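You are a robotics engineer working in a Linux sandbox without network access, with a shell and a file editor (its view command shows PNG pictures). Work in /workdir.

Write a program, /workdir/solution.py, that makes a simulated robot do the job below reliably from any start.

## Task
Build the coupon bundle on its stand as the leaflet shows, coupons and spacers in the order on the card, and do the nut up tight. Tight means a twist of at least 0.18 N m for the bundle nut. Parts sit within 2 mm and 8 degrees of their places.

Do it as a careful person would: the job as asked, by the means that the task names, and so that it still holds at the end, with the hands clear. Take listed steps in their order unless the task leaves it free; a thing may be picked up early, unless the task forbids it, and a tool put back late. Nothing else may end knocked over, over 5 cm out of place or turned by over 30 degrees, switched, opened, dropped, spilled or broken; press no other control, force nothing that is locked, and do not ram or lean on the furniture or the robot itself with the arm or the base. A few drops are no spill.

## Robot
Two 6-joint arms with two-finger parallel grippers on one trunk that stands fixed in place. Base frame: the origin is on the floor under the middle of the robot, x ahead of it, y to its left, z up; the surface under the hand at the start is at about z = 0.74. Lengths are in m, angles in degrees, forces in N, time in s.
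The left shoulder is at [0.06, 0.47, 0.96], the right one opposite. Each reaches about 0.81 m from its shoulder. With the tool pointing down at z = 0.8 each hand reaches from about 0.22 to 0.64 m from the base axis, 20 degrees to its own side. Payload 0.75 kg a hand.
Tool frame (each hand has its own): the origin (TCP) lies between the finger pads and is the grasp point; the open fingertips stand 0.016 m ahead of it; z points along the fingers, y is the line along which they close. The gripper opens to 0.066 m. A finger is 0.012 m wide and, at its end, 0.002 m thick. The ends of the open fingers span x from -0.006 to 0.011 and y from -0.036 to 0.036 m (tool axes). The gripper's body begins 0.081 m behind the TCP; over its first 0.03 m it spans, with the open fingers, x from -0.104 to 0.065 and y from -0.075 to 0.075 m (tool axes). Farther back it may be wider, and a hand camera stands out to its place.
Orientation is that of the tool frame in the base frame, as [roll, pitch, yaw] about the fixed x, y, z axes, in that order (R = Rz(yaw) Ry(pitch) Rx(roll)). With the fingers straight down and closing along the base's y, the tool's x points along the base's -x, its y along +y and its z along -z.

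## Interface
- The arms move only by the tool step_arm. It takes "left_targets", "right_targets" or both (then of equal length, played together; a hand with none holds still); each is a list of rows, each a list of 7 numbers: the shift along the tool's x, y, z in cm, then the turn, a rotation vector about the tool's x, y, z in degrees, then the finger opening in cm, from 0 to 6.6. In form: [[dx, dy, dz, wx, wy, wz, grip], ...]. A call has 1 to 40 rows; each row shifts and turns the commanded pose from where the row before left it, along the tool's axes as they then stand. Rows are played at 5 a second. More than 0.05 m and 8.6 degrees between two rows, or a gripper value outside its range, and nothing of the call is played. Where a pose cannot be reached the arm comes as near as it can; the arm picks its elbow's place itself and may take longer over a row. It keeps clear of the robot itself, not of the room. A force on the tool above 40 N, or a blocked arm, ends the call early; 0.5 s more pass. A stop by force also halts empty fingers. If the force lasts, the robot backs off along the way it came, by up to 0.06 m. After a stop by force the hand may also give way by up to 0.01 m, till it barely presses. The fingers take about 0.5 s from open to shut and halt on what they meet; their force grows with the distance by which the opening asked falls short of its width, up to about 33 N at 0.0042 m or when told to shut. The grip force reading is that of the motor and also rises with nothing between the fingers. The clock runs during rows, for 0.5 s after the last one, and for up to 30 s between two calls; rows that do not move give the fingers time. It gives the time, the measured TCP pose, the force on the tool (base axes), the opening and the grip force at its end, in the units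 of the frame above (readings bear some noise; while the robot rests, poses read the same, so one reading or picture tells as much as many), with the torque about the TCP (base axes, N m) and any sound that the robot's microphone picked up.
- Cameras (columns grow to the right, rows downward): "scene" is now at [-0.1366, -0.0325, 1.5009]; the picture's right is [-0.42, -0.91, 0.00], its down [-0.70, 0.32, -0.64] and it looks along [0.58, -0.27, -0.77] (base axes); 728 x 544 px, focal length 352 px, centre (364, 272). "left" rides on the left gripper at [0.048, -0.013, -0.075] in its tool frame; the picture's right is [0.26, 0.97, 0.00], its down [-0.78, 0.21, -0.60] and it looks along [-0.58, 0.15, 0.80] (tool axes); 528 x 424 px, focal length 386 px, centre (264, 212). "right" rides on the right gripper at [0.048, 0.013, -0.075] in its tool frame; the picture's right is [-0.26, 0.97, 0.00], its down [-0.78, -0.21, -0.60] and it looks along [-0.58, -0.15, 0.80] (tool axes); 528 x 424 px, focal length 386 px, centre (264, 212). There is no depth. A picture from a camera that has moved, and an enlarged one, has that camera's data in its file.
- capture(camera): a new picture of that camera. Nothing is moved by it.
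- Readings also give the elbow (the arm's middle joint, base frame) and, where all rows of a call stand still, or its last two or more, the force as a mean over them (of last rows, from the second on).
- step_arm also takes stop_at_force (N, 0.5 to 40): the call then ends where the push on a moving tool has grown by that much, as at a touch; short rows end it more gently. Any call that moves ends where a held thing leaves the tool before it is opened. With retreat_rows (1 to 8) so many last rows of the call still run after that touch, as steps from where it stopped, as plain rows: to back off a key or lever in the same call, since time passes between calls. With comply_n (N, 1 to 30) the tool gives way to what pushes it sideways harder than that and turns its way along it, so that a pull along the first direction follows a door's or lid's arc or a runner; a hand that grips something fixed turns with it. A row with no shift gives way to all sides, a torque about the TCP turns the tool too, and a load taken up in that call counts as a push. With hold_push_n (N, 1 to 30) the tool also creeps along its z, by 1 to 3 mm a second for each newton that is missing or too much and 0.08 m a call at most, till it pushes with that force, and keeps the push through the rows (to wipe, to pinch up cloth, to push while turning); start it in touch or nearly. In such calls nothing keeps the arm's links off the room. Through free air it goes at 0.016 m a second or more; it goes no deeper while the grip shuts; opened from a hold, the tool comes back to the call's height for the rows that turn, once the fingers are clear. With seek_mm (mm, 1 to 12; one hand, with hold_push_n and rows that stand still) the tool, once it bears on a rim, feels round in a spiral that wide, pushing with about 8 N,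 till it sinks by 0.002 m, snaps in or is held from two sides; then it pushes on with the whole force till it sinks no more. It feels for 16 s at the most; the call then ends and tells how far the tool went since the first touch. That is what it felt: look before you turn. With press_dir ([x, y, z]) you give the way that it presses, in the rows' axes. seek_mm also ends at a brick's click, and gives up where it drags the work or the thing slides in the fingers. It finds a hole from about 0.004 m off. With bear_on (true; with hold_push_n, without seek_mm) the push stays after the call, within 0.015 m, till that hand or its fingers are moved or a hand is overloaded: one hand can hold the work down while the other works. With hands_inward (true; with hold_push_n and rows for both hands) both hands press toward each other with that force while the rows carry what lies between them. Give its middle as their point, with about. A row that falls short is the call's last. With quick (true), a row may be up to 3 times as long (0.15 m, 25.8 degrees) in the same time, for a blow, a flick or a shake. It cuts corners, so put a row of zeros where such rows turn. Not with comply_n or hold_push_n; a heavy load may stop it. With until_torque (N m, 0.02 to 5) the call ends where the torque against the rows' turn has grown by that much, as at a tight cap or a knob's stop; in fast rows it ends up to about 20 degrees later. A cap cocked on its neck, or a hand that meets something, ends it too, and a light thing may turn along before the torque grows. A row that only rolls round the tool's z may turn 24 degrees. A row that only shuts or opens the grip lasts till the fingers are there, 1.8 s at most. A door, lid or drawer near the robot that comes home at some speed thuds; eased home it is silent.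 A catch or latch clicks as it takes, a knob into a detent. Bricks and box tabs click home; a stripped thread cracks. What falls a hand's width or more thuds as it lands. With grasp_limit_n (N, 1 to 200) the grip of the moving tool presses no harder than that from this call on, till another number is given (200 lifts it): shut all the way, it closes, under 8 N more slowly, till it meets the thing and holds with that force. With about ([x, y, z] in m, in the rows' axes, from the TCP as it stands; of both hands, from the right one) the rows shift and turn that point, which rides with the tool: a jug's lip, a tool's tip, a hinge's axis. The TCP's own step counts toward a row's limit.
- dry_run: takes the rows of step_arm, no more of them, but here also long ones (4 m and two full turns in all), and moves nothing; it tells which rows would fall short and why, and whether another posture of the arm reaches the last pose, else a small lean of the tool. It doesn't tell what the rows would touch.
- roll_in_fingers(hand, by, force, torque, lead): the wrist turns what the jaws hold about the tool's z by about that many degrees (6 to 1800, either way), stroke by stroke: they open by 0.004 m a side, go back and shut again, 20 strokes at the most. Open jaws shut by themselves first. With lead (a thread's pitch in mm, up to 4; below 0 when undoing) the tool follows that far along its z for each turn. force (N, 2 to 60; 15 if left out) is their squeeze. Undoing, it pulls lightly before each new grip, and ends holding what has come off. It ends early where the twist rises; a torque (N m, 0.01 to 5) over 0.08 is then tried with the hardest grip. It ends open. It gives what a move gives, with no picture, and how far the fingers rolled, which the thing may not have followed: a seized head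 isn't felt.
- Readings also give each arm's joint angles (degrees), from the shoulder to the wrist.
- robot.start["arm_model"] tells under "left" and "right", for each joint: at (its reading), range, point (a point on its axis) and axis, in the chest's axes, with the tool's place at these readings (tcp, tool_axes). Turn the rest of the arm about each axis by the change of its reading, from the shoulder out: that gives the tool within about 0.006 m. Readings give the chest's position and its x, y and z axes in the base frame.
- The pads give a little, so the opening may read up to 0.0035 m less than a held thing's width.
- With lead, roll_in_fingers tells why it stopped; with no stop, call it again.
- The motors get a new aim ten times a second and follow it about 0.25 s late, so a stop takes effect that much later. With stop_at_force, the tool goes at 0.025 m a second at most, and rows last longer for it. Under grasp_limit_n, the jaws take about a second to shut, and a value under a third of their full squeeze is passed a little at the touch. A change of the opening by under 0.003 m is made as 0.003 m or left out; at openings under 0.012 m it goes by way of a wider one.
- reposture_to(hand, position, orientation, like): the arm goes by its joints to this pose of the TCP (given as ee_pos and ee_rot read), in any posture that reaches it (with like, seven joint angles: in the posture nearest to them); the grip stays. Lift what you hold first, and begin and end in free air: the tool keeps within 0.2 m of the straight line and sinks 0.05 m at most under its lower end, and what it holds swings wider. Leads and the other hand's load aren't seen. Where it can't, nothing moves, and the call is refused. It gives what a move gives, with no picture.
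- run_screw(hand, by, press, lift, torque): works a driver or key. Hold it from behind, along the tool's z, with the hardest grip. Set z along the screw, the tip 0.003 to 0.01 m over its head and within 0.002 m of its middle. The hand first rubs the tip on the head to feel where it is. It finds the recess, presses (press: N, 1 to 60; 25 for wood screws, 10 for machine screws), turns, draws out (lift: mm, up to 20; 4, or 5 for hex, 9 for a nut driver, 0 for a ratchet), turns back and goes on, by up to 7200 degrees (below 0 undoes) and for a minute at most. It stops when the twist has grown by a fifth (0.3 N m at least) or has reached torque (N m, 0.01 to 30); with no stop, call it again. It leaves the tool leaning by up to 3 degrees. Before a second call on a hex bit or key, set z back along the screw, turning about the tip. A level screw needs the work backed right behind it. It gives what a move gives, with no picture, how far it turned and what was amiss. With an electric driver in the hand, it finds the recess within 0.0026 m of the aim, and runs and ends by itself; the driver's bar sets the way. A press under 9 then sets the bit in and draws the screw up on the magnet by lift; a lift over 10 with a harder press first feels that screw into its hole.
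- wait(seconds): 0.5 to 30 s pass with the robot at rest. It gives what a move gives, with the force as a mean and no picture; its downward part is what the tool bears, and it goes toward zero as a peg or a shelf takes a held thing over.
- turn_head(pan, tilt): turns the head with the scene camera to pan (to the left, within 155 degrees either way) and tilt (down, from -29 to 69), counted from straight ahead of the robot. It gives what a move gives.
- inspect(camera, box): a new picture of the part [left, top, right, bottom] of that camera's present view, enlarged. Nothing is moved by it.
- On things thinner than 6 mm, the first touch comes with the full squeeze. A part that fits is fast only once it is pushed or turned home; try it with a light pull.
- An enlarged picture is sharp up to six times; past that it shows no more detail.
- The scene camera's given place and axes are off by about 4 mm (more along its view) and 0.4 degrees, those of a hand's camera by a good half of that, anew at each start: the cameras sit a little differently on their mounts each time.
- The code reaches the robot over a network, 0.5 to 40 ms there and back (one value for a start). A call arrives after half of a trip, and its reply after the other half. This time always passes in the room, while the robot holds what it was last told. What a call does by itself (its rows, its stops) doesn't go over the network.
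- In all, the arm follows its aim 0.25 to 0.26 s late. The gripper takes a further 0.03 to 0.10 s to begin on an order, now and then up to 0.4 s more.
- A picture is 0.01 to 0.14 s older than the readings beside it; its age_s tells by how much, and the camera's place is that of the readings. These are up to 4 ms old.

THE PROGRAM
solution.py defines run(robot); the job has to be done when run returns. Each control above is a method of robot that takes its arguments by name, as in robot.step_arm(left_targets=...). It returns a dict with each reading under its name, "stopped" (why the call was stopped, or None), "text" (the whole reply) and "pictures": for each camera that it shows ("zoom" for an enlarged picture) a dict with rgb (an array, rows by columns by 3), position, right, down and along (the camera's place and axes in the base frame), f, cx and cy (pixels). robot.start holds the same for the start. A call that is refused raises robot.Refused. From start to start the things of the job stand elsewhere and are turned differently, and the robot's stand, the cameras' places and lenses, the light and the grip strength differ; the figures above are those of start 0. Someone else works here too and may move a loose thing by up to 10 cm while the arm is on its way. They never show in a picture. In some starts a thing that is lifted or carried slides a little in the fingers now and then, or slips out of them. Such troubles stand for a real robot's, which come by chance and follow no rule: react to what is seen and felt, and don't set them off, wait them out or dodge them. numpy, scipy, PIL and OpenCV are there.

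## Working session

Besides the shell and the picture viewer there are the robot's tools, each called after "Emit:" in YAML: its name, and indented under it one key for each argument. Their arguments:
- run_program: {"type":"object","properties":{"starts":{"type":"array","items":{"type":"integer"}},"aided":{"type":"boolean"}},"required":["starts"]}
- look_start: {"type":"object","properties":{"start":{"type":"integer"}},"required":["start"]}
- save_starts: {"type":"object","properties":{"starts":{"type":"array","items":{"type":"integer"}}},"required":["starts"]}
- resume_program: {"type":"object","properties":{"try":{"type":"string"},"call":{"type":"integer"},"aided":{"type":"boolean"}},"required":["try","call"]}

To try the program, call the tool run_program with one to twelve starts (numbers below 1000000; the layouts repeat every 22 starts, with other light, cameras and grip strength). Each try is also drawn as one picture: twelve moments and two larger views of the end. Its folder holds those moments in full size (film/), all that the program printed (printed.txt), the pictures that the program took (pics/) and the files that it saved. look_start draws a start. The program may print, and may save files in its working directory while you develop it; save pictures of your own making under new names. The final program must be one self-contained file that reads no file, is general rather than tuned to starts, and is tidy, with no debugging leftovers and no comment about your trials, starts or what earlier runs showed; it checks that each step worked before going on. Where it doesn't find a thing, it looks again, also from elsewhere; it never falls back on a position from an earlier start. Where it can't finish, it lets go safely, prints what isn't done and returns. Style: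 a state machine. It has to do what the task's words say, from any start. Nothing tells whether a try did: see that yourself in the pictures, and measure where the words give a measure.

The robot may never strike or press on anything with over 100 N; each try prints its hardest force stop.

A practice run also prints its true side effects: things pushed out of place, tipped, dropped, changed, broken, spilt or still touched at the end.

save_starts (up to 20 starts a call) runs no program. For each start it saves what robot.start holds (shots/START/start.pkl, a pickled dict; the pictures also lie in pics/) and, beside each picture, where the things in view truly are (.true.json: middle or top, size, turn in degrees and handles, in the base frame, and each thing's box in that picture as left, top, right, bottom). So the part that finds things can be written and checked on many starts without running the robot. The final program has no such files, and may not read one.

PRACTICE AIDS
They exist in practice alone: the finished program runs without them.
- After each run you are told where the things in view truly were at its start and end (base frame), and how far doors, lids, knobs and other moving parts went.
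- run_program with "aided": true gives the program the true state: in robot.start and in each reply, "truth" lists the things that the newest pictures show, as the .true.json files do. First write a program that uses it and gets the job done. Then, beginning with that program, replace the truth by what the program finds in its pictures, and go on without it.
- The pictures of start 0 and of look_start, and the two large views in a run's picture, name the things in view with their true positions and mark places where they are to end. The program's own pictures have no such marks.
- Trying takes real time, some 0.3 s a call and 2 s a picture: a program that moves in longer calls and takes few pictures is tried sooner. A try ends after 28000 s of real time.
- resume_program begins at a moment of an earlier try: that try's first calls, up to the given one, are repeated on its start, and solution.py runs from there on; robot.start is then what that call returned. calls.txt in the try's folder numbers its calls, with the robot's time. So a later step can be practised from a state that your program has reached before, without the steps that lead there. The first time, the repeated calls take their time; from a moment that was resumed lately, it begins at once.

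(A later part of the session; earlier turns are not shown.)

```bash
cd /workdir && ls && wc -l src/*.py tools/*.py && cat src/h_job.py
```

```text
pics
runs
shots
solution.py
src
start0
tools
view
    71 src/a_base.py
   175 src/b_shapes.py
   187 src/c_vision.py
   196 src/d_survey.py
    59 src/e_chain.py
   277 src/f_arm.py
   211 src/g_plan.py
   525 src/h_job.py
     1 tools/_resume.py
    24 tools/aided.py
     4 tools/build.py
    57 tools/cal_finger.py
    20 tools/cal_nut.py
    33 tools/cal_parts.py
    24 tools/cal_scale.py
    40 tools/cal_stand.py
    24 tools/cal_stand2.py
    29 tools/camerr.py
    29 tools/dev.py
    27 tools/e1.py
    29 tools/e2.py
    27 tools/e3.py
    30 tools/e4.py
    30 tools/e5.py
    33 tools/e6.py
    16 tools/e7.py
    40 tools/e8.py
    34 tools/e9.py
     6 tools/ed.py
    10 tools/exp.py
    79 tools/fit0.py
    21 tools/layouts.py
    92 tools/lib0.py
     7 tools/m.py
     7 tools/mk_lay.py
    14 tools/mk_sv.py
    18 tools/mont.py
    10 tools/p_hand.py
     7 tools/p_survey.py
     7 tools/pics.py
    19 tools/plot.py
    16 tools/rec.py
    91 tools/record.py
    45 tools/replay.py
     4 tools/resume.py
    14 tools/stats.py
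    15 tools/sv.py
    10 tools/t_card.py
    23 tools/t_err.py
    13 tools/t_loc.py
    15 tools/t_map.py
    23 tools/t_plan.py
    16 tools/t_ramp.py
    29 tools/t_stand.py
    26 tools/t_survey.py
    19 tools/t_track.py
     8 tools/t_v.py
    12 tools/tab.py
    16 tools/truth.py
    19 tools/x1.py
    14 tools/x2.py
    23 tools/x3.py
     7 tools/x4.py
    24 tools/x5.py
    14 tools/x6.py
     7 tools/x7.py
     6 tools/x8.py
    14 tools/x9.py
  3072 total


# ---------------------------------------------------------------- the job

SEEN = 0.5
STAND_MASS, PART_MASS = 0.64, 0.017
MOST_SETBACKS = 8
THREAD_START, PITCH = 107 * MM, 1 * MM   # the height at which the nut meets the thread, and its advance in a turn
STROKE, NUT_OPENING = 300, 36 * MM
SNUG, TIGHT = 0.15, 0.4                  # N m; the wrist's reading includes its own friction


class Job:
    """A state machine: each state is a method that returns the next one, or raises a Setback."""

    def __init__(self, robot):
        self.link = Link(robot)
        self.arms = [Arm(self.link, side) for side in ('left', 'right')]
        self.layout = Layout()
        self.planner = Planner(self.arms, self.layout)
        self.order = None
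        self.bias = np.zeros(2)       # from where the head's camera shows things to where the hands find them
        self.stand_shown = None       # where the head's camera shows the stand, till it is moved
        self.places = []              # all places at which the stand has stood
        self.ready = False            # whether the stand is between the arms and both have seen it there
        self.part = self.grasp = None
        self.held = None              # the pose in the tool of what was gripped, till it is let go
        self.missed = []              # places at which a hand did not find a part
        self.nut_height = None        # how high the nut is, once it is on the stud
        self.tight = False
        self.setbacks, self.attempts = [], 0

    def run(self):
        state = self.prepare
        while state:
            try:
                state = state()
            except Setback as setback:
                self.setbacks.append(setback)
                self.planner.whim = len(self.setbacks) - 1
                state = self.recover if len(self.setbacks) <= MOST_SETBACKS else self.give_up

    @property
    def arm(self):
        return self.grasp.arm

    @property
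    def wanted(self):
        return (self.order + ['nut'])[len(self.layout.stack)]

    # ------------------------------------------------ moving

    def park(self, but=None):
        for arm in self.arms:
            if arm is not but and apart(arm.pose, arm.rest) > 0.05:
                arm.opening = WIDE
                arm.travel(arm.rest, self.layout.obstacles(), speed=0.22)

    def above(self, height):
        """The tool's pose that holds the part on the stud's axis, at a height over the stand's underside."""
        return self.layout.stand @ shift(0, 0, height) @ inv(self.held)

    def held_height(self):
        return (self.arm.pose @ self.held)[2, 3] - self.layout.stand[2, 3]

    def withdraw(self, arm):
        """Takes a hand straight up, if it is near the stud till it is over that."""
        tool, height = arm.pose, TABLE + 0.06
        if self.layout.stand is not None and apart(tool, self.layout.stand) < 0.1:
            height = TABLE + STAND.height + 0.04
        if tool[2, 3] < height:
            arm.line(arm.within_reach(shift(0, 0, height - tool[2, 3]) @ tool), 0.07, free=False)

    def let_go(self, opening):
        self.held = None
        self.arm.lead.load = 0.0
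        self.arm.set_fingers(opening)
        self.withdraw(self.arm)

    def put_down(self, goal):
        """Sets the held part down at a pose."""
        arm, tool = self.arm, goal @ inv(self.held)
        lowest = apply(tool, gripper(round(arm.width / MM)).corners)[:, 2].min()
        tool = shift(0, 0, max(TABLE - lowest, 0) + 0.5 * MM) @ tool
        arm.travel(shift(0, 0, 0.02) @ tool, self.layout.obstacles(), (self.part.shape, self.held))
        arm.line(tool, 0.03)
        arm.settle(tool, (5 * MM, 1.5 * MM), tries=1)
        self.part.pose, self.part.examined = goal, False
        self.layout.parts.append(self.part)
        self.part = None
        self.let_go(self.grasp.opening)

    def carry_stand(self, goal):
        """Swings the raised stand to a place and sets it down."""
        arm, tool = self.arm, goal @ inv(self.held)
        arm.trace(arm.arc(arm.pose, arm.raised(tool, CARRY_HEIGHT)), 0.09)
        arm.line(shift(0, 0, 0.008) @ tool, 0.04)
        arm.line(shift(0, 0, -2 * MM) @ tool, 0.015)
        arm.lead.load = 0.0
        arm.line(tool, 0.02, free=False)
        self.layout.stand = upright(*(arm.pose @ self.held)[:2, 3], TABLE, yaw_of(arm.pose @ self.held))
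        self.places.append(self.layout.stand)
        self.stand_shown = None
        self.let_go(self.grasp.opening)
        arm.set_fingers(WIDE)

    def nut_tool(self, yaw):
        """The tool's pose round the nut on the stud, with the fingertips clear of the guide rods."""
        return upright(*self.layout.stand[:2, 3], TABLE + self.nut_height + 6 * MM, yaw) @ DOWN @ shift(0, 0, -16 * MM)

    def grip_nut(self, wrist_angle):
        """Takes a fresh hold of the nut on the stud, with the wrist turned back to an angle."""
        arm, stand = self.arm, self.layout.stand
        arm.set_fingers(NUT_OPENING)
        arm.roll(wrist_angle - arm.wrist_angle)
        nut = stand @ shift(0, 0, self.nut_height)
        view = arm.look(surroundings(NUT, nut, 9 * MM))
        fit = locate(view, NUT, [nut], 8 * MM, (5, 5, 0.5, 1, 1, 1))
        if fit.score < 0.4:
            raise Setback('the nut is not between the fingers')
        top = apply(fit.pose, NUT.height * UP)
        self.layout.stand = upright(*view.at_height(view.pixels(top), TABLE + self.nut_height + NUT.height)[:2], stand[2, 3], yaw_of(stand))
        arm.settle(self.nut_tool(yaw_of(arm.pose @ DOWN)), (1.2 * MM, 1.5 * MM))
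        arm.set_fingers(0)
        if not 22 * MM < arm.width < 27 * MM:
            raise Setback('the nut was missed')

    # ------------------------------------------------ looking

    def correct_bias(self):
        if self.stand_shown is not None:
            offset = self.layout.stand[:2, 3] - self.stand_shown - self.bias
            self.bias += offset
            self.layout.slide(offset)

    def viewpoints(self, arm, target, height, ways):
        """Brings a hand's camera to look at a point from each of some (yaw, lean) in turn."""
        self.park(but=arm)
        for yaw, lean in ways:
            goal = viewpoint(target, arm.bearing(shift(target)) + yaw, lean, height)
            if strain(arm, [goal]) < np.inf and self.layout.has_room(goal, WIDE, 0.02, None):
                arm.opening = WIDE
                arm.travel(goal, self.layout.obstacles())
                yield goal

    def find_stand(self, view, shape, doubt):
        """Fits the stand, allowing for a doubt of some millimetres in its place."""
        guess = self.layout.stand
        if doubt <= 8:
            return locate(view, shape, [guess], doubt * MM, (10, 10, 3, 1, 1, 5))
        steps = (-doubt / 7, 0, doubt / 7)
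        guesses = [guess @ shift(0, 0, 2 * z * MM) @ turn('xyz', (a, b, c)) for a, b, c, z in itertools.product(steps, repeat=4)]
        return locate(view, shape, guesses, doubt * MM, (10, 10, 10, 3, 3, 5), 6)

    def sight_stand(self, arm, count):
        """Looks at the stand from several sides, which also shows how the arm's joints are off."""
        layout, seen = self.layout, 0
        ways = ((0, 10), (65, 10), (110, 0), (-65, 10), (0, 30), (-110, 0), (30, 22), (-30, 22), (0, 20), (20, 36), (-20, 36))
        for _ in self.viewpoints(arm, layout.stand[:3, 3] + 0.06 * UP, 0.11, ways):
            doubt = 28 if not arm.sightings else 16 if seen < 2 else 10
            fit = self.find_stand(arm.look(surroundings(STAND, layout.stand, doubt * MM)), layout.bundle, doubt)
            if fit.score > SEEN:
                arm.sightings.append((arm.joints - arm.offsets, inv(arm.pose) @ fit.pose, len(self.places) - 1))
                layout.stand = calibrate_joints(self.arms, self.places)
                seen += 1
            if seen == count:
                break
        if seen < 2:
            raise Setback('the stand is not where it was seen')
        self.correct_bias()

    def find_part(self):
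        """Fits the chosen part, first as lying level, then as leaning on something or lying on its side."""
        part, shape = self.part, self.part.shape
        view = self.arm.look(surroundings(shape, part.pose, 17 * MM), [(self.layout.bundle, self.layout.stand)])
        level = [upright(*part.pose[:2, 3], TABLE + height, yaw_of(part.pose)) for height in (0, BOARD.height if part.round else RIBS)]
        fit = locate(view, shape, [part.pose] if part.examined else level, 16 * MM, (10, 10, 3, 1.5, 1.5, 5), 4)
        if fit.score < 0.62 and not part.examined:
            tilts, middle = ((20, 40, 60, 90), TABLE + shape.radius) if part.round else ((10, 22), TABLE + RIBS)
            tilted = [upright(*part.pose[:2, 3], middle, yaw_of(part.pose) + way) @ turn('x', tilt) @ turn('z', -way) @ shift(0, 0, -shape.height / 2)
                      for tilt in tilts for way in range(0, 360, 20 if part.round else 45)]
            other = locate(view, shape, tilted, 16 * MM, (10, 10, 4, 12, 12, 8), 8)
            fit = other if other.score > fit.score + 0.05 else fit
        if fit.score < SEEN:
            self.missed.append(part.pose.copy())
            raise Setback(f'the {part.name} is not where it was seen')
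        return fit.pose if tilt_of(fit.pose) > 6 else upright(*fit.pose[:3, 3], yaw_of(fit.pose))

    def find_board(self):
        """Measures where the board's edge runs if the part is close to it."""
        for shape, frame in self.layout.trays:
            if shape is BOARD and np.abs((np.abs(apply(inv(frame), self.part.pose[:3, 3])) - shape.corners.max(0))[:2].max()) < 0.025:
                fit = locate(self.arm.look(), shape, [frame], 8 * MM, (5, 5, 1, 0.5, 0.5, 2))
                if fit.score > SEEN:
                    frame[:] = fit.pose

    def find_held(self):
        """Measures how the part lies in the fingers."""
        arm, shape = self.arm, self.part.shape
        view = arm.look(surroundings(shape, arm.pose @ self.held, 7 * MM)).within(arm.pose)
        swings = [shift(self.held[:3, 3]) @ turn('y', angle) @ pose(self.held[:3, :3]) for angle in (0, -10, 10)]
        fit = locate(view, shape, swings, 6 * MM, (3, 0.4, 3, 1.5, 6, 1.5))
        if fit.score < 0.4:
            raise Setback(f'the {self.part.name} is not seen in the fingers')
        self.held = fit.pose

    def find_on_stud(self, shape, heights):
        """The height at which a part is on the stud, looked for near some heights, or None."""
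        arm, layout = self.arm, self.layout
        yaw = wrap(yaw_of(arm.pose @ DOWN) - arm.bearing(layout.stand)).clip(-100, 100)
        target, ways = layout.stand[:3, 3] + (heights[0] + 0.01) * UP, [(yaw, 15), (yaw / 3, 25), (-yaw / 2, 10)]
        for _ in self.viewpoints(arm, target, 0.14 - heights[0] / 2, ways):
            view = arm.look(surroundings(STAND, layout.stand, 8 * MM))
            stand = self.find_stand(view, loaded_stand(layout.shapes + (shape,)), 8)
            view.blockers.append((Shape(STAND.solids[1:], 2), stand.pose))
            fit = locate(view, shape, [stand.pose @ shift(0, 0, height) for height in heights], 2 * MM, (1, 1, 2, 2, 2, 4))
            eye, found = apply(inv(stand.pose), view.eye), inv(stand.pose) @ fit.pose
            ray = found[:3, 3] - eye
            nearest = eye - ray * (eye[:2] @ ray[:2]) / (ray[:2] @ ray[:2])
            if stand.score > 0.35 and fit.score > 0.45 and norm(nearest[:2]) < 1.8 * MM and norm(difference(found, np.eye(4))[3:]) < np.radians(8):
                return nearest[2]
        return None

    def take_in(self, overview, bias):
        """Adds the parts that an overview shows and that are not known yet."""
        layout, back = self.layout, shift(*-bias, 0)
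        for part in overview.parts([(shape, back @ frame) for shape, frame in layout.trays], (layout.bundle, back @ layout.stand)):
            part.pose[:2, 3] += bias
            known = [other for other in layout.parts if apart(other.pose, part.pose) < 0.015]
            if all(other.doubtful and not part.doubtful for other in known):
                layout.parts = [other for other in layout.parts if other not in known] + [part]

    def candidates(self):
        """The parts of the wanted kind, the surest first."""
        misses = lambda part: sum(apart(part.pose, place) < 0.02 for place in self.missed)
        parts = [part for part in self.layout.parts if part.name == self.wanted and misses(part) < 3]
        return sorted(parts, key=lambda part: (misses(part), part.doubtful, apart(part.pose, self.layout.stand)))

    # ------------------------------------------------ states: getting ready

    def prepare(self):
        for arm in self.arms:
            arm.calibrate_camera()
        return self.read_order

    def read_order(self):
        self.park()
        for pan, tilt in ((-5, 43), (20, 35), (-25, 35)):
            self.link.call('turn_head', pan=pan, tilt=tilt)
            whole = View(self.link.picture('scene'))
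            for y in (0.22, 0.45, -0.1, -0.45):
                corners = [(0.75, y + side, z) for side in (-0.37, 0.37) for z in (TABLE, TABLE + 0.28)]
                self.order = read_card(View(self.link.picture('scene', window(whole, corners))))
                if self.order:
                    return self.survey
        raise Setback('the card cannot be read')

    def survey(self):
        """Finds everything on the table with the head's camera."""
        layout = self.layout
        self.park()
        self.link.call('turn_head', pan=-5 + 3 * (len(self.setbacks) % 3), tilt=43)
        whole = View(self.link.picture('scene'))
        tiles = [[(x + a, y + b, TABLE) for a in (-0.17, 0.17) for b in (-0.18, 0.18)] for x in (0.36, 0.65) for y in (0.36, 0.02, -0.32, -0.62)]
        overview = Overview([View(self.link.picture('scene', window(whole, tile))) for tile in tiles])
        fit = overview.stand(layout.bundle)
        if fit.score < 0.38:
            raise Setback('the stand is not found')
        self.stand_shown, stand = fit.pose[:2, 3], upright(*(fit.pose[:2, 3] + self.bias), TABLE, yaw_of(fit.pose))
        if self.ready and apart(stand, layout.stand) < 0.012 and abs(wrap(yaw_of(stand) - yaw_of(layout.stand))) < 5:
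            self.bias = layout.stand[:2, 3] - self.stand_shown
        else:
            layout.stand, self.ready = stand, False
            self.places.append(stand)
        layout.trays = [(shape, shift(*self.bias, 0) @ frame) for shape, frame in overview.trays()]
        layout.back, layout.parts = overview.back() + self.bias, []
        self.take_in(overview, self.bias)
        return self.choose if self.ready else self.fetch_stand

    def fetch_stand(self):
        """Brings the stand to where both arms can work on it, or a stage nearer to there."""
        layout = self.layout
        x, y, _ = layout.stand[:3, 3]
        if 0.235 < x < 0.35 and abs(y) < 0.075 and abs(wrap(yaw_of(layout.stand) + 90)) < 12:
            return self.meet_stand
        self.part, self.grasp = None, self.planner.carrying()
        if not self.grasp:
            raise Setback('there is no way to bring the stand between the arms')
        arm = self.arm
        self.sight_stand(arm, 3)
        tool = self.grasp.tool(layout.stand)
        arm.travel(arm.within_reach(self.grasp.outlook(layout.stand)), layout.obstacles())
        arm.opening = self.grasp.opening
        arm.line(tool @ shift(0, 0, -0.02))
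        arm.line(tool)
        arm.settle(tool, (1.5 * MM, 2 * MM))
        arm.set_fingers(0)
        if not 2 * MM < arm.width < 8 * MM:
            raise Setback('the stud was missed')
        self.held = inv(arm.pose) @ layout.stand
        arm.lead.load = STAND_MASS + PART_MASS * len(layout.stack)
        arm.line(arm.raised(tool, CARRY_HEIGHT), 0.04)
        if self.held_height() < 0.025:
            arm.line(arm.raised(arm.pose, CARRY_HEIGHT - self.held_height()), 0.04)
        if self.held_height() < 0.022:
            raise Setback('the stand cannot be lifted')
        self.carry_stand(self.grasp.goal)
        return self.fetch_stand

    def meet_stand(self):
        """Lets each arm see the stand at its work spot."""
        for arm in sorted(self.arms, key=lambda arm: apart(arm.pose, self.layout.stand)):
            self.sight_stand(arm, int(np.clip(7 - len(arm.sightings), 2, 5)))
        self.ready = True
        return self.survey if self.stand_shown is None else self.choose

    # ------------------------------------------------ states: one part

    def choose(self):
        if self.nut_height is not None:
            return self.check_nut
        for part in self.candidates():
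            grasp, sure = self.planner.taking(part)
            if grasp:
                self.part, self.grasp, self.attempts = part, grasp, 0
                part.doubtful |= not sure
                return self.examine
        return self.look_around

    def look_around(self):
        """Searches the table with the hands' cameras, beginning round the stand."""
        if not self.setbacks:
            raise Setback(f'no {self.wanted} is found')
        layout, known = self.layout, self.candidates()
        stops = [(arm, layout.stand[:3, 3], yaw) for arm in self.arms for yaw in (0, 90, -90)]
        stops += [(self.arms[y < 0], np.array([x, y, TABLE]), 0) for y in (0.12, 0.35, -0.12, -0.35, -0.58) for x in (0.36, 0.58)]
        for arm, target, yaw in stops:
            for _ in self.viewpoints(arm, target, 0.2, [(yaw, -10)]):
                self.take_in(Overview([arm.look()]), np.zeros(2))
                if any(part not in known and not part.doubtful for part in self.candidates()):
                    return self.choose
        if len(self.candidates()) > len(known):
            return self.choose
        raise Setback(f'no {self.wanted} is found within reach')

    def examine(self):
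        """Looks at the chosen part from close by, and plans anew if it lies otherwise than thought."""
        part, arm = self.part, self.arm
        self.park(but=arm)
        arm.opening = WIDE
        arm.travel(self.grasp.outlook(part.pose), self.layout.obstacles())
        found = self.find_part()
        change = difference(found, part.pose)
        self.layout.slide(change[:2])
        otherwise = part.doubtful or abs(change[2]) > 3 * MM or norm(change[3:]) > np.radians(8)
        first, part.pose, part.examined = not part.examined, found, True
        if first and otherwise:
            self.find_board()
            return self.choose
        return self.pick

    def pick(self):
        part, grasp, arm = self.part, self.grasp, self.arm
        tool = grasp.tool(part.pose)
        span = np.ptp(apply(inv(grasp.grip), part.shape.corners)[:, 1])
        arm.opening = grasp.opening
        arm.line(shift(0, 0, 0.016) @ tool)
        arm.settle(shift(0, 0, 0.016) @ tool, (1.5 * MM, 4 * MM))
        arm.line(tool, 0.04)
        arm.settle(tool, (1.8 * MM, MM), tries=2)
        arm.set_fingers(span - 8 * MM)
        if abs(arm.width - span + 1.5 * MM) > 3 * MM:
            raise Setback(f'the {part.name} was missed')
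        self.held = inv(grasp.grip)
        self.held[[0, 2], 3] = (inv(arm.pose) @ part.pose @ grasp.twin)[[0, 2], 3]
        self.layout.parts.remove(part)
        self.withdraw(arm)
        return self.align if grasp.goal is None else self.relay

    def relay(self):
        """Puts the part down where it can be taken the right way."""
        self.find_held()
        self.put_down(self.grasp.goal)
        return self.choose

    def align(self):
        """Measures the part in the fingers and the stud below it."""
        arm, layout, part = self.arm, self.layout, self.part
        self.withdraw(arm)
        arm.travel(stud_outlook(layout.stand, self.above(STAND.height)), layout.obstacles(), (part.shape, self.held))
        self.find_held()
        for doubt in (8, 20):
            upper = [layout.stand[:3, 3] + (x, y, z) for x, y in circle(40 + doubt, 0, count=8)[:, :2] for z in (0.07, 0.12)]
            fit = self.find_stand(arm.look(np.array(upper), [(part.shape, arm.pose @ self.held)]), layout.bundle, doubt)
            if fit.score > 0.45:
                layout.stand = upright(*(apply(fit.pose, STAND.height * UP) - STAND.height * UP), yaw_of(fit.pose))
                return self.thread
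        raise Setback('the stand is not where it was seen')

    def thread(self):
        """Brings the part's hole over the stud's tip and lowers it."""
        arm, hover = self.arm, self.above(STAND.height + 4 * MM)
        arm.line(shift(0, 0, 6 * MM) @ hover, 0.05)
        arm.line(hover, 0.03)
        arm.settle(hover, (0.8 * MM, 2 * MM), self.held[:3, 3])
        arm.line(self.above(STAND.height - 7 * MM), 0.02, free=False)
        if self.held_height() < STAND.height - 3.5 * MM:
            return self.start_nut if self.part.shape is NUT else self.lower
        self.attempts += 1
        if self.attempts > 3:
            raise Setback(f'the {self.part.name} does not go on the stud')
        return self.align

    def lower(self):
        """Takes the part down the stud as far as there is room for the hand, and lets go."""
        arm, layout = self.arm, self.layout
        opening = min(arm.width + 9 * MM, WIDE)
        lowest, hand = STAND.height - 8 * MM, gripper(round(opening / MM))
        while lowest > layout.stack_height + 3 * MM and clearance(hand, self.above(lowest - MM), layout.obstacles()) > 2 * MM:
            lowest -= MM
        arm.line(self.above(max(lowest, STAND.height - 0.022)), 0.025, free=False)
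        if lowest < STAND.height - 0.022:
            arm.line(self.above(lowest), 0.04, free=False)
        self.let_go(opening)
        return self.check

    def check(self):
        """Looks whether the part lies on top of the stack."""
        layout, part, self.part = self.layout, self.part, None
        height = self.find_on_stud(part.shape, [layout.stack_height])
        if height is None or abs(height - layout.stack_height) > 3 * MM:
            raise Setback(f'the {part.name} is not in its place on the stand')
        layout.stack.append(part)
        self.setbacks, self.planner.whim = [], 0.0
        return self.choose

    # ------------------------------------------------ states: the nut

    def start_nut(self):
        """Lowers the nut till it rests on the thread."""
        self.arm.line(self.above(THREAD_START - MM), 0.015, free=False)
        self.part = self.held = None
        self.nut_height, self.attempts = THREAD_START, 0
        return self.run_down

    def run_down(self):
        """One stroke of the wrist. A light push keeps the stand from turning along."""
        arm = self.arm
        self.grip_nut(-STROKE / 2)
        arm.press(0.6)
        runs_free = arm.roll(STROKE, 60, until_torque=SNUG)
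        arm.press(0)
        self.nut_height = max(self.nut_height - PITCH * STROKE / 360, self.layout.stack_height)
        self.attempts += 1
        if self.attempts > 13:
            raise Setback('the nut does not come down')
        return self.run_down if runs_free else self.tighten

    def tighten(self):
        """Turns the nut on in small steps, bearing down hard enough for the table to hold the stand."""
        arm = self.arm
        self.grip_nut(-60)
        arm.press(1.8)
        twists = [0.0]
        while not self.tight and len(twists) < 30:
            arm.roll(4)
            twists.append(arm.reading('moment')[2])
            self.tight = min(twists[-2:]) > TIGHT
        arm.press(0)
        if not self.tight:
            return self.run_down
        self.let_go(NUT_OPENING)
        return self.check_nut

    def check_nut(self):
        """Looks how far down the stud the nut is, and goes back to it unless it is seated and tight."""
        layout, seat = self.layout, self.layout.stack_height
        height = self.nut_height = self.find_on_stud(NUT, np.arange(seat, THREAD_START + 2 * MM, 2 * MM))
        if height is None:
            self.part, self.tight = None, False
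            raise Setback('the nut is not on the stud')
        if self.tight and height < seat + 2.5 * MM:
            return self.park
        self.tight, self.attempts = False, 0
        tool = self.nut_tool(self.arm.bearing(layout.stand))
        self.arm.travel(shift(0, 0, 0.03) @ tool, layout.obstacles())
        self.arm.line(tool, 0.04)
        return self.run_down

    # ------------------------------------------------ states: trouble

    def free_hands(self):
        """Puts back what a hand still holds and gets it clear. Tells whether a part was lost from it."""
        gripped = self.held is not None
        if self.grasp and self.arm.lead.load < 0:
            self.arm.press(0)
        if gripped and self.arm.width > self.arm.opening + 2.5 * MM:
            if self.part:
                self.withdraw(self.arm)
                self.put_down(self.part.pose @ self.grasp.twin)
            else:
                self.carry_stand(self.layout.stand)
            return False
        if self.grasp and self.arm.opening < WIDE:
            self.let_go(min(self.arm.width + 16 * MM, WIDE))
        for arm in self.arms:
            self.withdraw(arm)
        return gripped and self.part is not None

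    def recover(self):
        if self.free_hands() and apart(self.arm.pose, self.layout.stand) < 0.05:
            return self.check_nut if self.part.shape is NUT else self.check
        self.part = None
        return self.survey if self.order else self.read_order

    def give_up(self):
        for step in (self.free_hands, lambda: self.grasp and self.let_go(WIDE), self.park):
            with contextlib.suppress(Setback):
                step()
        missing = (self.order or [])[len(self.layout.stack):]
        print(f'Not done: {self.setbacks[-1]}. Not on the stand: {", ".join(missing) or "-"}. The nut is not known to be tight.')


def run(robot):
    Job(robot).run()
```

```bash
cd /workdir && cat src/a_base.py src/b_shapes.py
```

```text
"""Builds the coupon bundle on its stand in the order on the card and tightens the nut."""

import contextlib
import copy
import functools
import itertools

import cv2
import numpy as np
from numpy.linalg import inv, norm
from scipy.ndimage import minimum_filter1d
from scipy.optimize import least_squares
from scipy.spatial import ConvexHull
from scipy.spatial.transform import Rotation

MM = 0.001
TABLE = 0.74
UP = np.array([0.0, 0.0, 1.0])


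# ---------------------------------------------------------------- poses (4 x 4 matrices)

def pose(rotation=np.eye(3), place=(0, 0, 0)):
    result = np.eye(4)
    result[:3, :3], result[:3, 3] = rotation, place
    return result


def shift(*place):
    return pose(place=np.ravel(place))


def turn(axis, degrees):
    return pose(Rotation.from_euler(axis, degrees, degrees=True).as_matrix())


def upright(x, y, z, yaw=0.0):
    return shift(x, y, z) @ turn('z', yaw)


def apply(frame, points):
    return np.asarray(points) @ frame[:3, :3].T + frame[:3, 3]


def yaw_of(frame):
    return np.degrees(np.arctan2(frame[1, 0], frame[0, 0]))


def tilt_of(frame):
    return np.degrees(np.arccos(np.clip(frame[2, 2], -1, 1)))


def wrap(degrees, period=360):
    return (degrees + period / 2) % period - period / 2


def difference(goal, start):
    """The shift and the rotation vector that lead from one pose to the other, in outer axes."""
    rotation = Rotation.from_matrix(goal[:3, :3] @ start[:3, :3].T)
    return np.r_[goal[:3, 3] - start[:3, 3], rotation.as_rotvec()]


def moved(start, step):
    """The reverse of difference."""
    return pose(Rotation.from_rotvec(step[3:]).as_matrix() @ start[:3, :3], start[:3, 3] + step[:3])


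def apart(first, second):
    """The level distance between two poses."""
    return norm(first[:2, 3] - second[:2, 3])


# ---------------------------------------------------------------- shapes (given in mm)

def circle(radius, z, x=0.0, y=0.0, count=32):
    angles = np.arange(count) * 2 * np.pi / count
    return np.c_[x + radius * np.cos(angles), y + radius * np.sin(angles), np.full(count, z)] * MM


def rectangle(length, width, z, rounding=0.0):
    angles = np.linspace(0, np.pi / 2, 6 if rounding else 1)
    quarter = np.c_[np.cos(angles), np.sin(angles)] * rounding + [length / 2 - rounding, width / 2 - rounding]
    half = np.vstack([quarter, quarter[::-1] * [-1, 1]])
    return np.c_[np.vstack([half, -half]), np.full(2 * len(half), z)] * MM


def along(corners, eye, spacing):
    """Points on a loop, spaced as the eye sees it and closer in bends, and its direction at each."""
    sides = np.roll(corners, -1, axis=0) - corners
    rays = (corners - eye) / norm(corners - eye, axis=1)[:, None]
    shares = norm(np.cross(sides, rays), axis=1) / spacing + 0.7
    ends = np.cumsum(shares)
    at = np.arange(0.5, ends[-1])
    side = np.searchsorted(ends, at)
    points = corners[side] + sides[side] * (1 - (ends[side] - at) / shares[side])[:, None]
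    return points, sides[side] / norm(sides[side], axis=1)[:, None]


class Solid:
    """The convex body round some loops of corners, perhaps with a bore along its z axis."""

    def __init__(self, *loops, bore=0.0):
        self.corners = np.vstack(loops)
        self.hull = ConvexHull(self.corners)
        self.faces = np.unique(self.hull.equations.round(7), axis=0)
        self.bore = bore * MM

    def hides(self, points, eye, margin):
        rays = eye - points
        rate = rays @ self.faces[:, :3].T + 1e-12
        crossing = (margin - points @ self.faces[:, :3].T - self.faces[:, 3]) / rate
        enter = np.where(rate < 0, crossing, 0).max(1).clip(0, None)
        leave = np.where(rate > 0, crossing, 1).min(1).clip(None, 1)
        widest = np.maximum(*(norm((points + at[:, None] * rays)[:, :2], axis=1) for at in (enter, leave)))
        return (enter < leave) & (widest > self.bore - margin)

    def distance(self, points):
        return (points @ self.faces[:, :3].T + self.faces[:, 3]).max(1)

    def skeleton(self):
        """Points spread along the body's edges."""
        ends = self.corners[self.hull.simplices]
        sides = zip(ends.reshape(-1, 3), np.roll(ends, 1, axis=1).reshape(-1, 3))
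        points = np.vstack([np.linspace(a, b, int(norm(b - a) / (4 * MM)) + 2) for a, b in sides])
        return points[np.unique(np.round(points / (2.5 * MM)), axis=0, return_index=True)[1]]

    def silhouette(self, eye):
        rays = self.corners - eye
        flat = rays @ np.linalg.svd(rays.mean(0)[None])[2].T
        return self.corners[cv2.convexHull((1000 * flat[:, 1:] / flat[:, :1]).astype(np.float32), returnPoints=False)[:, 0]]


class Shape:
    """Solids, with the upper rims and hole rims that show as edges inside their silhouettes."""

    def __init__(self, solids, spacing, rims=(), holes=()):
        self.solids, self.spacing, self.rims, self.holes = solids, spacing * MM, list(rims), list(holes)
        self.corners = np.vstack([solid.corners for solid in solids])
        self.height = self.corners[:, 2].max()
        self.radius = norm(self.corners[:, :2], axis=1).max()

    def skeleton(self):
        return np.vstack([solid.skeleton() for solid in self.solids])

    def hides(self, points, eye, margin):
        return np.any([solid.hides(points, eye, margin) for solid in self.solids], axis=0)

    def distance(self, points):
        return np.min([solid.distance(points) for solid in self.solids], axis=0)

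    def edges(self, eye):
        """Points on the edges that the eye sees, and the edges' directions."""
        lines = [along(loop, eye, self.spacing) for loop in [s.silhouette(eye) for s in self.solids] + self.holes]
        for loop in self.rims:
            points, directions = along(loop, eye, self.spacing)
            near = (np.cross(directions, UP) * (eye - points)).sum(1) > 0.2 * norm(eye - points, axis=1)
            lines.append((points[near], directions[near]))
        points, directions = (np.vstack(column) for column in zip(*lines))
        seen = ~self.hides(points, eye, -0.1 * MM)
        return points[seen], directions[seen]


def box(x, y, z):
    return Solid(np.array(list(itertools.product(x, y, z))) * MM)


def plate(length, width, height, rounding):
    top = rectangle(length, width, height, rounding)
    body = Solid(rectangle(length, width, 0, rounding), top, bore=4.4)
    return Shape([body], 1.0, [top], [circle(4.4, height), circle(3.7, height - 0.7)])


def spacer():
    rims = [circle(7.5, 7.4), circle(6.9, 8)]
    return Shape([Solid(circle(6.9, 0), circle(7.5, 0.6), *rims, bore=4.4)], 0.47, rims, [circle(4.4, 8), circle(3.7, 7.3)])


def nut():
    rims = [circle(13.05, 13), circle(12.05, 14)]
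    return Shape([Solid(circle(13.05, 3), *rims, bore=3.35), Solid(circle(6, 0), circle(6, 3))], 0.8, rims, [circle(3.35, 14)])


def fingers(opening, corners):
    return [Solid((np.array(corners) * MM + [0, opening / 2, 0]) * [1, side, 1]) for side in (1, -1)]


TIP = [(8.4, -0.08, 16), (8.4, 1.6, 16), (-1.5, -0.08, 16), (-1.5, 1.6, 16)]


def fingertips(opening):
    """The ends of the fingers, as exactly as the hand camera shows them."""
    return Shape(fingers(opening, TIP + [(14.55, 15.47, -15), (-12.65, 3.02, -15), (13.5, 4, -15), (-7, 9.5, -15)]), 0.5)


@functools.lru_cache(None)
def gripper(millimetres):
    """The room that the gripper and its camera take up at an opening."""
    middle = [(30, 3, -45), (30, 29, -45), (-25, 3, -45), (-25, 25, -45)]
    root = [(28, -3, -80), (28, 30, -80), (-23, -3, -80), (-23, 30, -80)]
    bracket = [(x, y, z) for x, z in ((-30, -100), (-107, -97), (-115, -122), (-72, -143), (-30, -138)) for y in (-26, 26)]
    rail, camera, wrist = box((-24, 34), (-76, 76), (-102, -79)), box((30, 66), (-27, 27), (-98, -73)), box((-45, 45), (-45, 45), (-230, -100))
    body = [rail, camera, wrist, Solid(np.array(bracket) * MM)]
    return Shape(fingers(millimetres * MM, TIP + middle) + fingers(millimetres * MM, middle + root) + body, 2.0)


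def bare_stand():
    """The origin lies on the table under the middle of the foot, and y points to the two guide rods."""
    rim = rectangle(83.7, 55.6, 17.2)
    foot = Solid(rectangle(83.7, 55.6, 2), rim, rectangle(82.1, 54, 18))
    sleeve = Solid(circle(3.5, 18), circle(3.5, 100.6))
    thread = Solid(circle(3, 99), circle(3, 114.6), circle(1.9, 116.3))
    rods = [Solid(circle(2.5, 18, x, 15.7), circle(2.5, 100.6, x, 15.7), circle(0.7, 102.5, x, 15.7)) for x in (-20, 20)]
    return Shape([foot, sleeve, thread] + rods, 2.0, [rim], [circle(1.9, 116.3)])


STAND, FOOT = bare_stand(), 18 * MM
COUPON = plate(50.8, 25.4, 3, 1.4)
END_PLATE = plate(58, 25.4, 4, 4.5)
SPACER, NUT = spacer(), nut()
BOARD = Shape([box((-90, 90), (-50, 50), (0, 6))], 4.0)
RACK = Shape([box((-92, 92), (-76, 76), (0, 6))], 4.0)
PLINTH = Shape([box((-100, 178), (-600, 600), (0, 96))], 4.0)


@functools.lru_cache(None)
def loaded_stand(parts):
    """The stand with these shapes stacked on it."""
    solids, rims, height = list(STAND.solids), list(STAND.rims), FOOT
    for part in parts:
        solids += [Solid(solid.corners + height * UP) for solid in part.solids]
        rims += [rim + height * UP for rim in part.rims]
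        height += part.height
    return Shape(solids, 1.5, rims, STAND.holes)


def clearance(shape, frame, obstacles):
    """The least distance, up to 5 cm, from a shape to some (shape, pose) pairs."""
    least = 0.05
    for other, place in obstacles:
        for first, second, between in ((shape, other, inv(frame) @ place), (other, shape, inv(place) @ frame)):
            points = apply(between, second.skeleton)
            points = points[((points > first.corners.min(0) - least) & (points < first.corners.max(0) + least)).all(1)]
            if len(points):
                least = min(least, first.distance(points).min())
    return least
```

```bash
cd /workdir && cat src/f_arm.py
```

```text
class Setback(Exception):
    """A step did not work out."""


class Link:
    """The robot's controls, with the latest readings kept."""

    def __init__(self, robot):
        self.robot, self.readings = robot, robot.start

    def call(self, control, **arguments):
        try:
            reply = getattr(self.robot, control)(**arguments)
        except self.robot.Refused as refusal:
            raise Setback(f'{control} was refused: {refusal}') from refusal
        if 'left_ee_pos' in reply:
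            self.readings = reply
        return reply

    def picture(self, camera, part=None):
        if part is None:
            return self.call('capture', camera=camera)['pictures'][camera]
        return self.call('inspect', camera=camera, box=part)['pictures']['zoom']


class Lead:
    """How far each soft joint has to be aimed past its goal: a sag and a friction, learnt while moving, and a load in kg."""

    def __init__(self):
        self.terms = np.radians([[0, 0.25], [-2.15, 1.45], [-2.15, 1.5], [0, 0.15], [0, 0.12], [0, 0.33]])
        self.covariance = np.array([np.diag(np.radians([s, s]) ** 2) for s in (0.1, 0.3, 0.4, 0.05, 0.05, 0.1)])
        self.sense = np.zeros(6)
        self.weights = np.zeros((6, 2))
        self.load = 0.0

    def advance(self, step, levers):
        self.sense = np.clip(self.sense + step / np.radians(0.04), -1, 1)
        self.weights = levers[:, None] * np.c_[np.ones(6), self.sense]
        return (self.terms * self.weights).sum(1) + self.load * levers * np.radians([0, -4.2, -2.4, 0, 0, 0])

    def learn(self, shortfall, travelled):
        drift = np.radians(0.03 + 0.15 * min(travelled, 1)) * np.array([0.5, 2.5, 3, 0.5, 0.5, 0.5])
        for joint in np.nonzero(np.abs(self.sense) == 1)[0]:
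            weights, covariance = self.weights[joint], self.covariance[joint] + np.diag([1, 0.3]) * drift[joint] ** 2
            noise = np.radians([0.08, 0.08, 0.15, 0.2, 0.2, 0.2][joint])
            gain = covariance @ weights / (weights @ covariance @ weights + noise ** 2)
            self.terms[joint] += gain * np.clip(shortfall[joint], -0.012, 0.012)
            self.covariance[joint] = covariance - np.outer(gain, weights @ covariance)
        self.terms[:, 1] = self.terms[:, 1].clip(0, None)


class Arm:
    """One arm with its gripper and camera. Poses are true ones, corrected for the joints' offsets."""

    def __init__(self, link, side):
        start = link.readings
        self.link, self.side = link, side
        self.chain = Chain(start['arm_model'][side], np.array(start['chest position']))
        self.offsets, self.lead = np.zeros(6), Lead()
        self.mount = inv(self.read_pose) @ camera_pose(start['pictures'][side])
        self.lens = View(start['pictures'][side], self.mount)
        self.command, self.in_step = self.read_pose, False
        self.opening = WIDE
        self.sightings = []
        self.rest = shift(0.24, np.sign(self.chain.shoulder[1]) * 0.55, 1.05) @ DOWN

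    def reading(self, name):
        return self.link.readings[f'{self.side}_{name}']

    @property
    def read_pose(self):
        return pose(Rotation.from_euler('xyz', self.reading('ee_rot'), degrees=True).as_matrix(), self.reading('ee_pos'))

    @property
    def joints(self):
        return self.chain.solve(self.read_pose, np.radians(self.reading('joint angles'))[MOVING_JOINTS]) + self.offsets

    @property
    def pose(self):
        return self.chain.forward(self.joints)[0]

    @property
    def width(self):
        return self.reading('gripper_width')

    def posture(self, goal):
        return self.chain.posture(goal)

    def distance(self, frame):
        return norm(frame[:2, 3] - self.chain.shoulder[:2])

    def bearing(self, frame):
        return np.degrees(np.arctan2(*(frame[:2, 3] - self.chain.shoulder[:2])[::-1]))

    # ------------------------------------------------ moving

    def levers(self, joints):
        """The load on each joint: the hand's level distance for shoulder and elbow, else one."""
        frame, slopes = self.chain.forward(joints)
        heights = (slopes[:3].T + np.cross(slopes[3:].T, frame[:3, :3] @ (0.6 * self.chain.wrist)))[:, 2]
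        return np.r_[1, np.abs(heights[1:3]), 1, 1, 1]

    def rows_to(self, aim):
        step = difference(aim, self.command)
        count = int(max(norm(step[:3]) / 0.048, norm(step[3:]) / np.radians(8.4))) + 1
        rows = []
        for _ in range(count):
            shifted, turned = (step / count).reshape(2, 3) @ self.command[:3, :3]
            rows.append([*(100 * shifted), *np.degrees(turned), 100 * self.opening])
            self.command = moved(self.command, step / count)
        return rows

    def play(self, rows):
        for first in range(0, len(rows), 40):
            reply = self.link.call('step_arm', **{f'{self.side}_targets': np.array(rows[first:first + 40]).tolist()})
            if reply['stopped']:
                self.lose_step()
                raise Setback(f'the {self.side} arm stopped: {reply["stopped"]}')

    def still(self, count):
        return [[0, 0, 0, 0, 0, 0, 100 * self.opening]] * count

    def lose_step(self):
        """Notes that the commanded pose is now known only roughly."""
        joints = self.joints
        self.command = self.chain.forward(joints - self.offsets + self.lead.advance(0, self.levers(joints)))[0]
        self.in_step = False

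    def regain_step(self):
        """Sets the commanded pose anew. The hand has to be in free air."""
        if not self.in_step:
            angles = Rotation.from_matrix(self.command[:3, :3]).as_euler('xyz', degrees=True)
            self.link.call('reposture_to', hand=self.side, position=self.command[:3, 3].tolist(), orientation=angles.tolist(),
                           like=list(self.reading('joint angles')))
            self.in_step = True

    def follow(self, frames, free=True):
        """Goes through these poses, one a row. Only moves in free air teach about the joints."""
        start = joints = self.joints
        rows = []
        for frame in frames:
            before, joints = joints, self.chain.solve(frame, joints)
            lead = self.lead.advance(joints - before, self.levers(joints))
            rows += self.rows_to(self.chain.forward(joints - self.offsets + lead)[0])
        self.play(rows + self.still(1))
        if free and not self.lead.load:
            self.lead.learn(joints - self.joints, np.abs(joints - start).max())

    def trace(self, corners, speed, free=True):
        """Goes through some poses from the present one, with a soft start and end."""
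        corners = [self.pose] + list(corners)
        steps = [difference(after, before) for before, after in zip(corners, corners[1:])]
        ends = np.cumsum([0] + [max(norm(step[:3]) / speed, norm(step[3:]) / np.radians(36), 1e-6) for step in steps])
        ramp = min(3, int(ends[-1] * 5) + 1)
        paces = np.convolve(np.ones(int(ends[-1] * 5) + 1), np.ones(ramp))
        at = np.interp(np.cumsum(paces) / paces.sum() * ends[-1], ends, np.arange(len(ends)))
        legs = np.minimum(at.astype(int), len(steps) - 1)
        self.follow([moved(corners[leg], steps[leg] * (share - leg)) for leg, share in zip(legs, at)], free)

    def line(self, goal, speed=0.08, free=True):
        self.trace([goal], speed, free)

    def settle(self, goal, tolerance, point=(0, 0, 0), tries=5):
        """Corrects the hand till a point that rides with it is within a (level, upright) tolerance."""
        for attempt in itertools.count():
            error = apply(goal, point) - apply(self.pose, point)
            done = norm(error[:2]) < tolerance[0] and abs(error[2]) < tolerance[1]
            if done or attempt == tries:
                return done
            self.line(goal)

    def travel(self, goal, obstacles, load=None, speed=0.2):
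        """Goes to a pose over whatever is in the way, with the held (shape, pose in the tool) if any."""
        self.regain_step()
        start, first, last = self.pose, self.joints, self.posture(goal)
        if last is None:
            raise Setback(f'a pose is out of the {self.side} arm\'s reach')
        bodies = [(gripper(round(self.width / MM)), np.eye(4))] + ([load] if load else [])
        shares = np.linspace(0, 1, int(max(apart(goal, start) / 0.03, np.abs(last - first).max() / 0.2)) + 2)
        frames = []
        for share in shares:
            rotation = self.chain.forward(first + share * (last - first))[0][:3, :3]
            frame = pose(rotation, start[:3, 3] + share * (goal - start)[:3, 3])
            while frame[2, 3] < 1.05 and min(clearance(shape, frame @ held, obstacles) for shape, held in bodies) < 0.02:
                frame = shift(0, 0, 0.01) @ frame
            frames.append(frame)
        heights = np.array([frame[2, 3] for frame in frames])
        for before, after in itertools.combinations(range(len(frames)), 2):
            heights[before:after + 1] = np.maximum(heights[before:after + 1], np.linspace(heights[before], heights[after], after + 1 - before))
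        frames = [self.within_reach(shift(0, 0, z - frame[2, 3]) @ frame) for frame, z in zip(frames, heights)]
        self.trace(frames + [goal], speed)

    def arc(self, start, goal):
        """Poses between two of the same lean, along which the joints turn evenly."""
        first, last = self.chain.inverse(start), self.chain.inverse(goal)
        frames = []
        for share in np.linspace(0, 1, int(np.abs(last - first).max() / 0.15) + 2):
            frame = self.chain.forward(first + share * (last - first))[0]
            rotation = turn('z', yaw_of(frame @ inv(start))) @ pose(start[:3, :3])
            wrist = apply(frame, self.chain.wrist)
            wrist[2] = apply(start + share * (goal - start), self.chain.wrist)[2]
            frames.append(shift(wrist) @ rotation @ shift(-self.chain.wrist))
        return frames

    def raised(self, frame, height):
        """A pose lifted by the elbow alone, which spares the shoulder."""
        joints = self.chain.inverse(frame)
        wrist = lambda bend: apply(self.chain.forward(joints - bend * np.eye(6)[2])[0], self.chain.wrist)
        return shift(wrist(0.1 * height / (wrist(0.1) - wrist(0))[2]) - wrist(0)) @ frame

    def within_reach(self, frame, reach=0.59):
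        outward = apply(frame, self.chain.wrist) - self.chain.shoulder
        return shift(-outward * max(1 - reach / norm(outward), 0)) @ frame

    def press(self, kilograms):
        """Bears straight down on what the fingers hold, or stops doing so."""
        self.lead.load = -kilograms
        self.follow([shift(0, 0, -0.5 * MM * np.sign(kilograms)) @ self.pose] * 2, free=False)

    @property
    def wrist_angle(self):
        return self.reading('joint angles')[-1]

    def roll(self, degrees, speed=110, **limits):
        """Turns the tool about its own axis. Tells whether it got there, or else met the torque given as a limit."""
        count = int(5 * abs(degrees) / speed) + 1
        reply = self.link.call('step_arm', **{f'{self.side}_targets': [[0, 0, 0, 0, 0, degrees / count, 100 * self.opening]] * count}, **limits)
        self.command, self.lead.sense[5] = self.command @ turn('z', degrees), np.sign(degrees)
        if reply['stopped']:
            self.command, self.in_step = self.read_pose, False
            if 'torque' not in reply['stopped']:
                raise Setback(f'the {self.side} wrist stopped: {reply["stopped"]}')
        return not reply['stopped']

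    def set_fingers(self, opening):
        self.opening = float(np.clip(opening, 0, WIDE))
        self.play(self.still(2))

    # ------------------------------------------------ looking

    def look(self, points=None, blockers=()):
        """A view from the hand's camera, enlarged to the given points if any."""
        tool = self.pose
        part = None if points is None else window(self.lens, apply(inv(tool), points))
        hand = Shape(gripper(round(self.width / MM)).solids[:2], 2.0)
        return View(self.link.picture(self.side, part), tool @ self.mount, [(hand, tool), *blockers])

    def calibrate_camera(self):
        """Finds the camera's true place on the gripper from the fingertips that it sees."""
        view, shape = View(self.link.picture(self.side), self.mount), fingertips(self.width)
        guesses = [shift(-view.eye / norm(view.eye) * depth * MM) for depth in range(-9, 12, 3)]
        fit = locate(view, shape, guesses, 0.008, (6, 6, 8, 0.3, 0.3, 0.3), 5)
        if fit.score > 0.62:
            self.mount = inv(fit.pose) @ self.mount
            self.lens.camera, self.lens.eye = self.mount, self.mount[:3, 3]
        return fit.score > 0.62


def calibrate_joints(arms, places):
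    """Finds the joints' offsets with which all sightings show the stand upright and still at each of its places."""
    def poses(values):
        return [moved(place, np.array([x, y, 0, 0, 0, yaw])) for place, (x, y, yaw) in zip(places, values[12:].reshape(-1, 3))]

    def misfits(values):
        stands, middle = poses(values), shift(0, 0, 0.06)
        errors = [difference(arm.chain.forward(joints + offsets)[0] @ seen @ middle, stands[place] @ middle)
                  for arm, offsets in zip(arms, values[:12].reshape(2, 6)) for joints, seen, place in arm.sightings]
        doubts = np.r_[np.tile(np.radians([0.6, 0.5, 1.0, 2.0, 3.0, 3.0]), 2), np.tile([0.015, 0.015, 0.1], len(places))]
        return np.r_[np.ravel(errors / np.repeat([0.7 * MM, np.radians(0.35)], 3)), values / doubts]

    values = np.r_[arms[0].offsets, arms[1].offsets, np.zeros(3 * len(places))]
    for loss in ('soft_l1', 'cauchy'):
        values = least_squares(misfits, values, loss=loss, f_scale=2.5, x_scale=0.01).x
    arms[0].offsets, arms[1].offsets = values[:12].reshape(2, 6)
    return poses(values)[-1]
```

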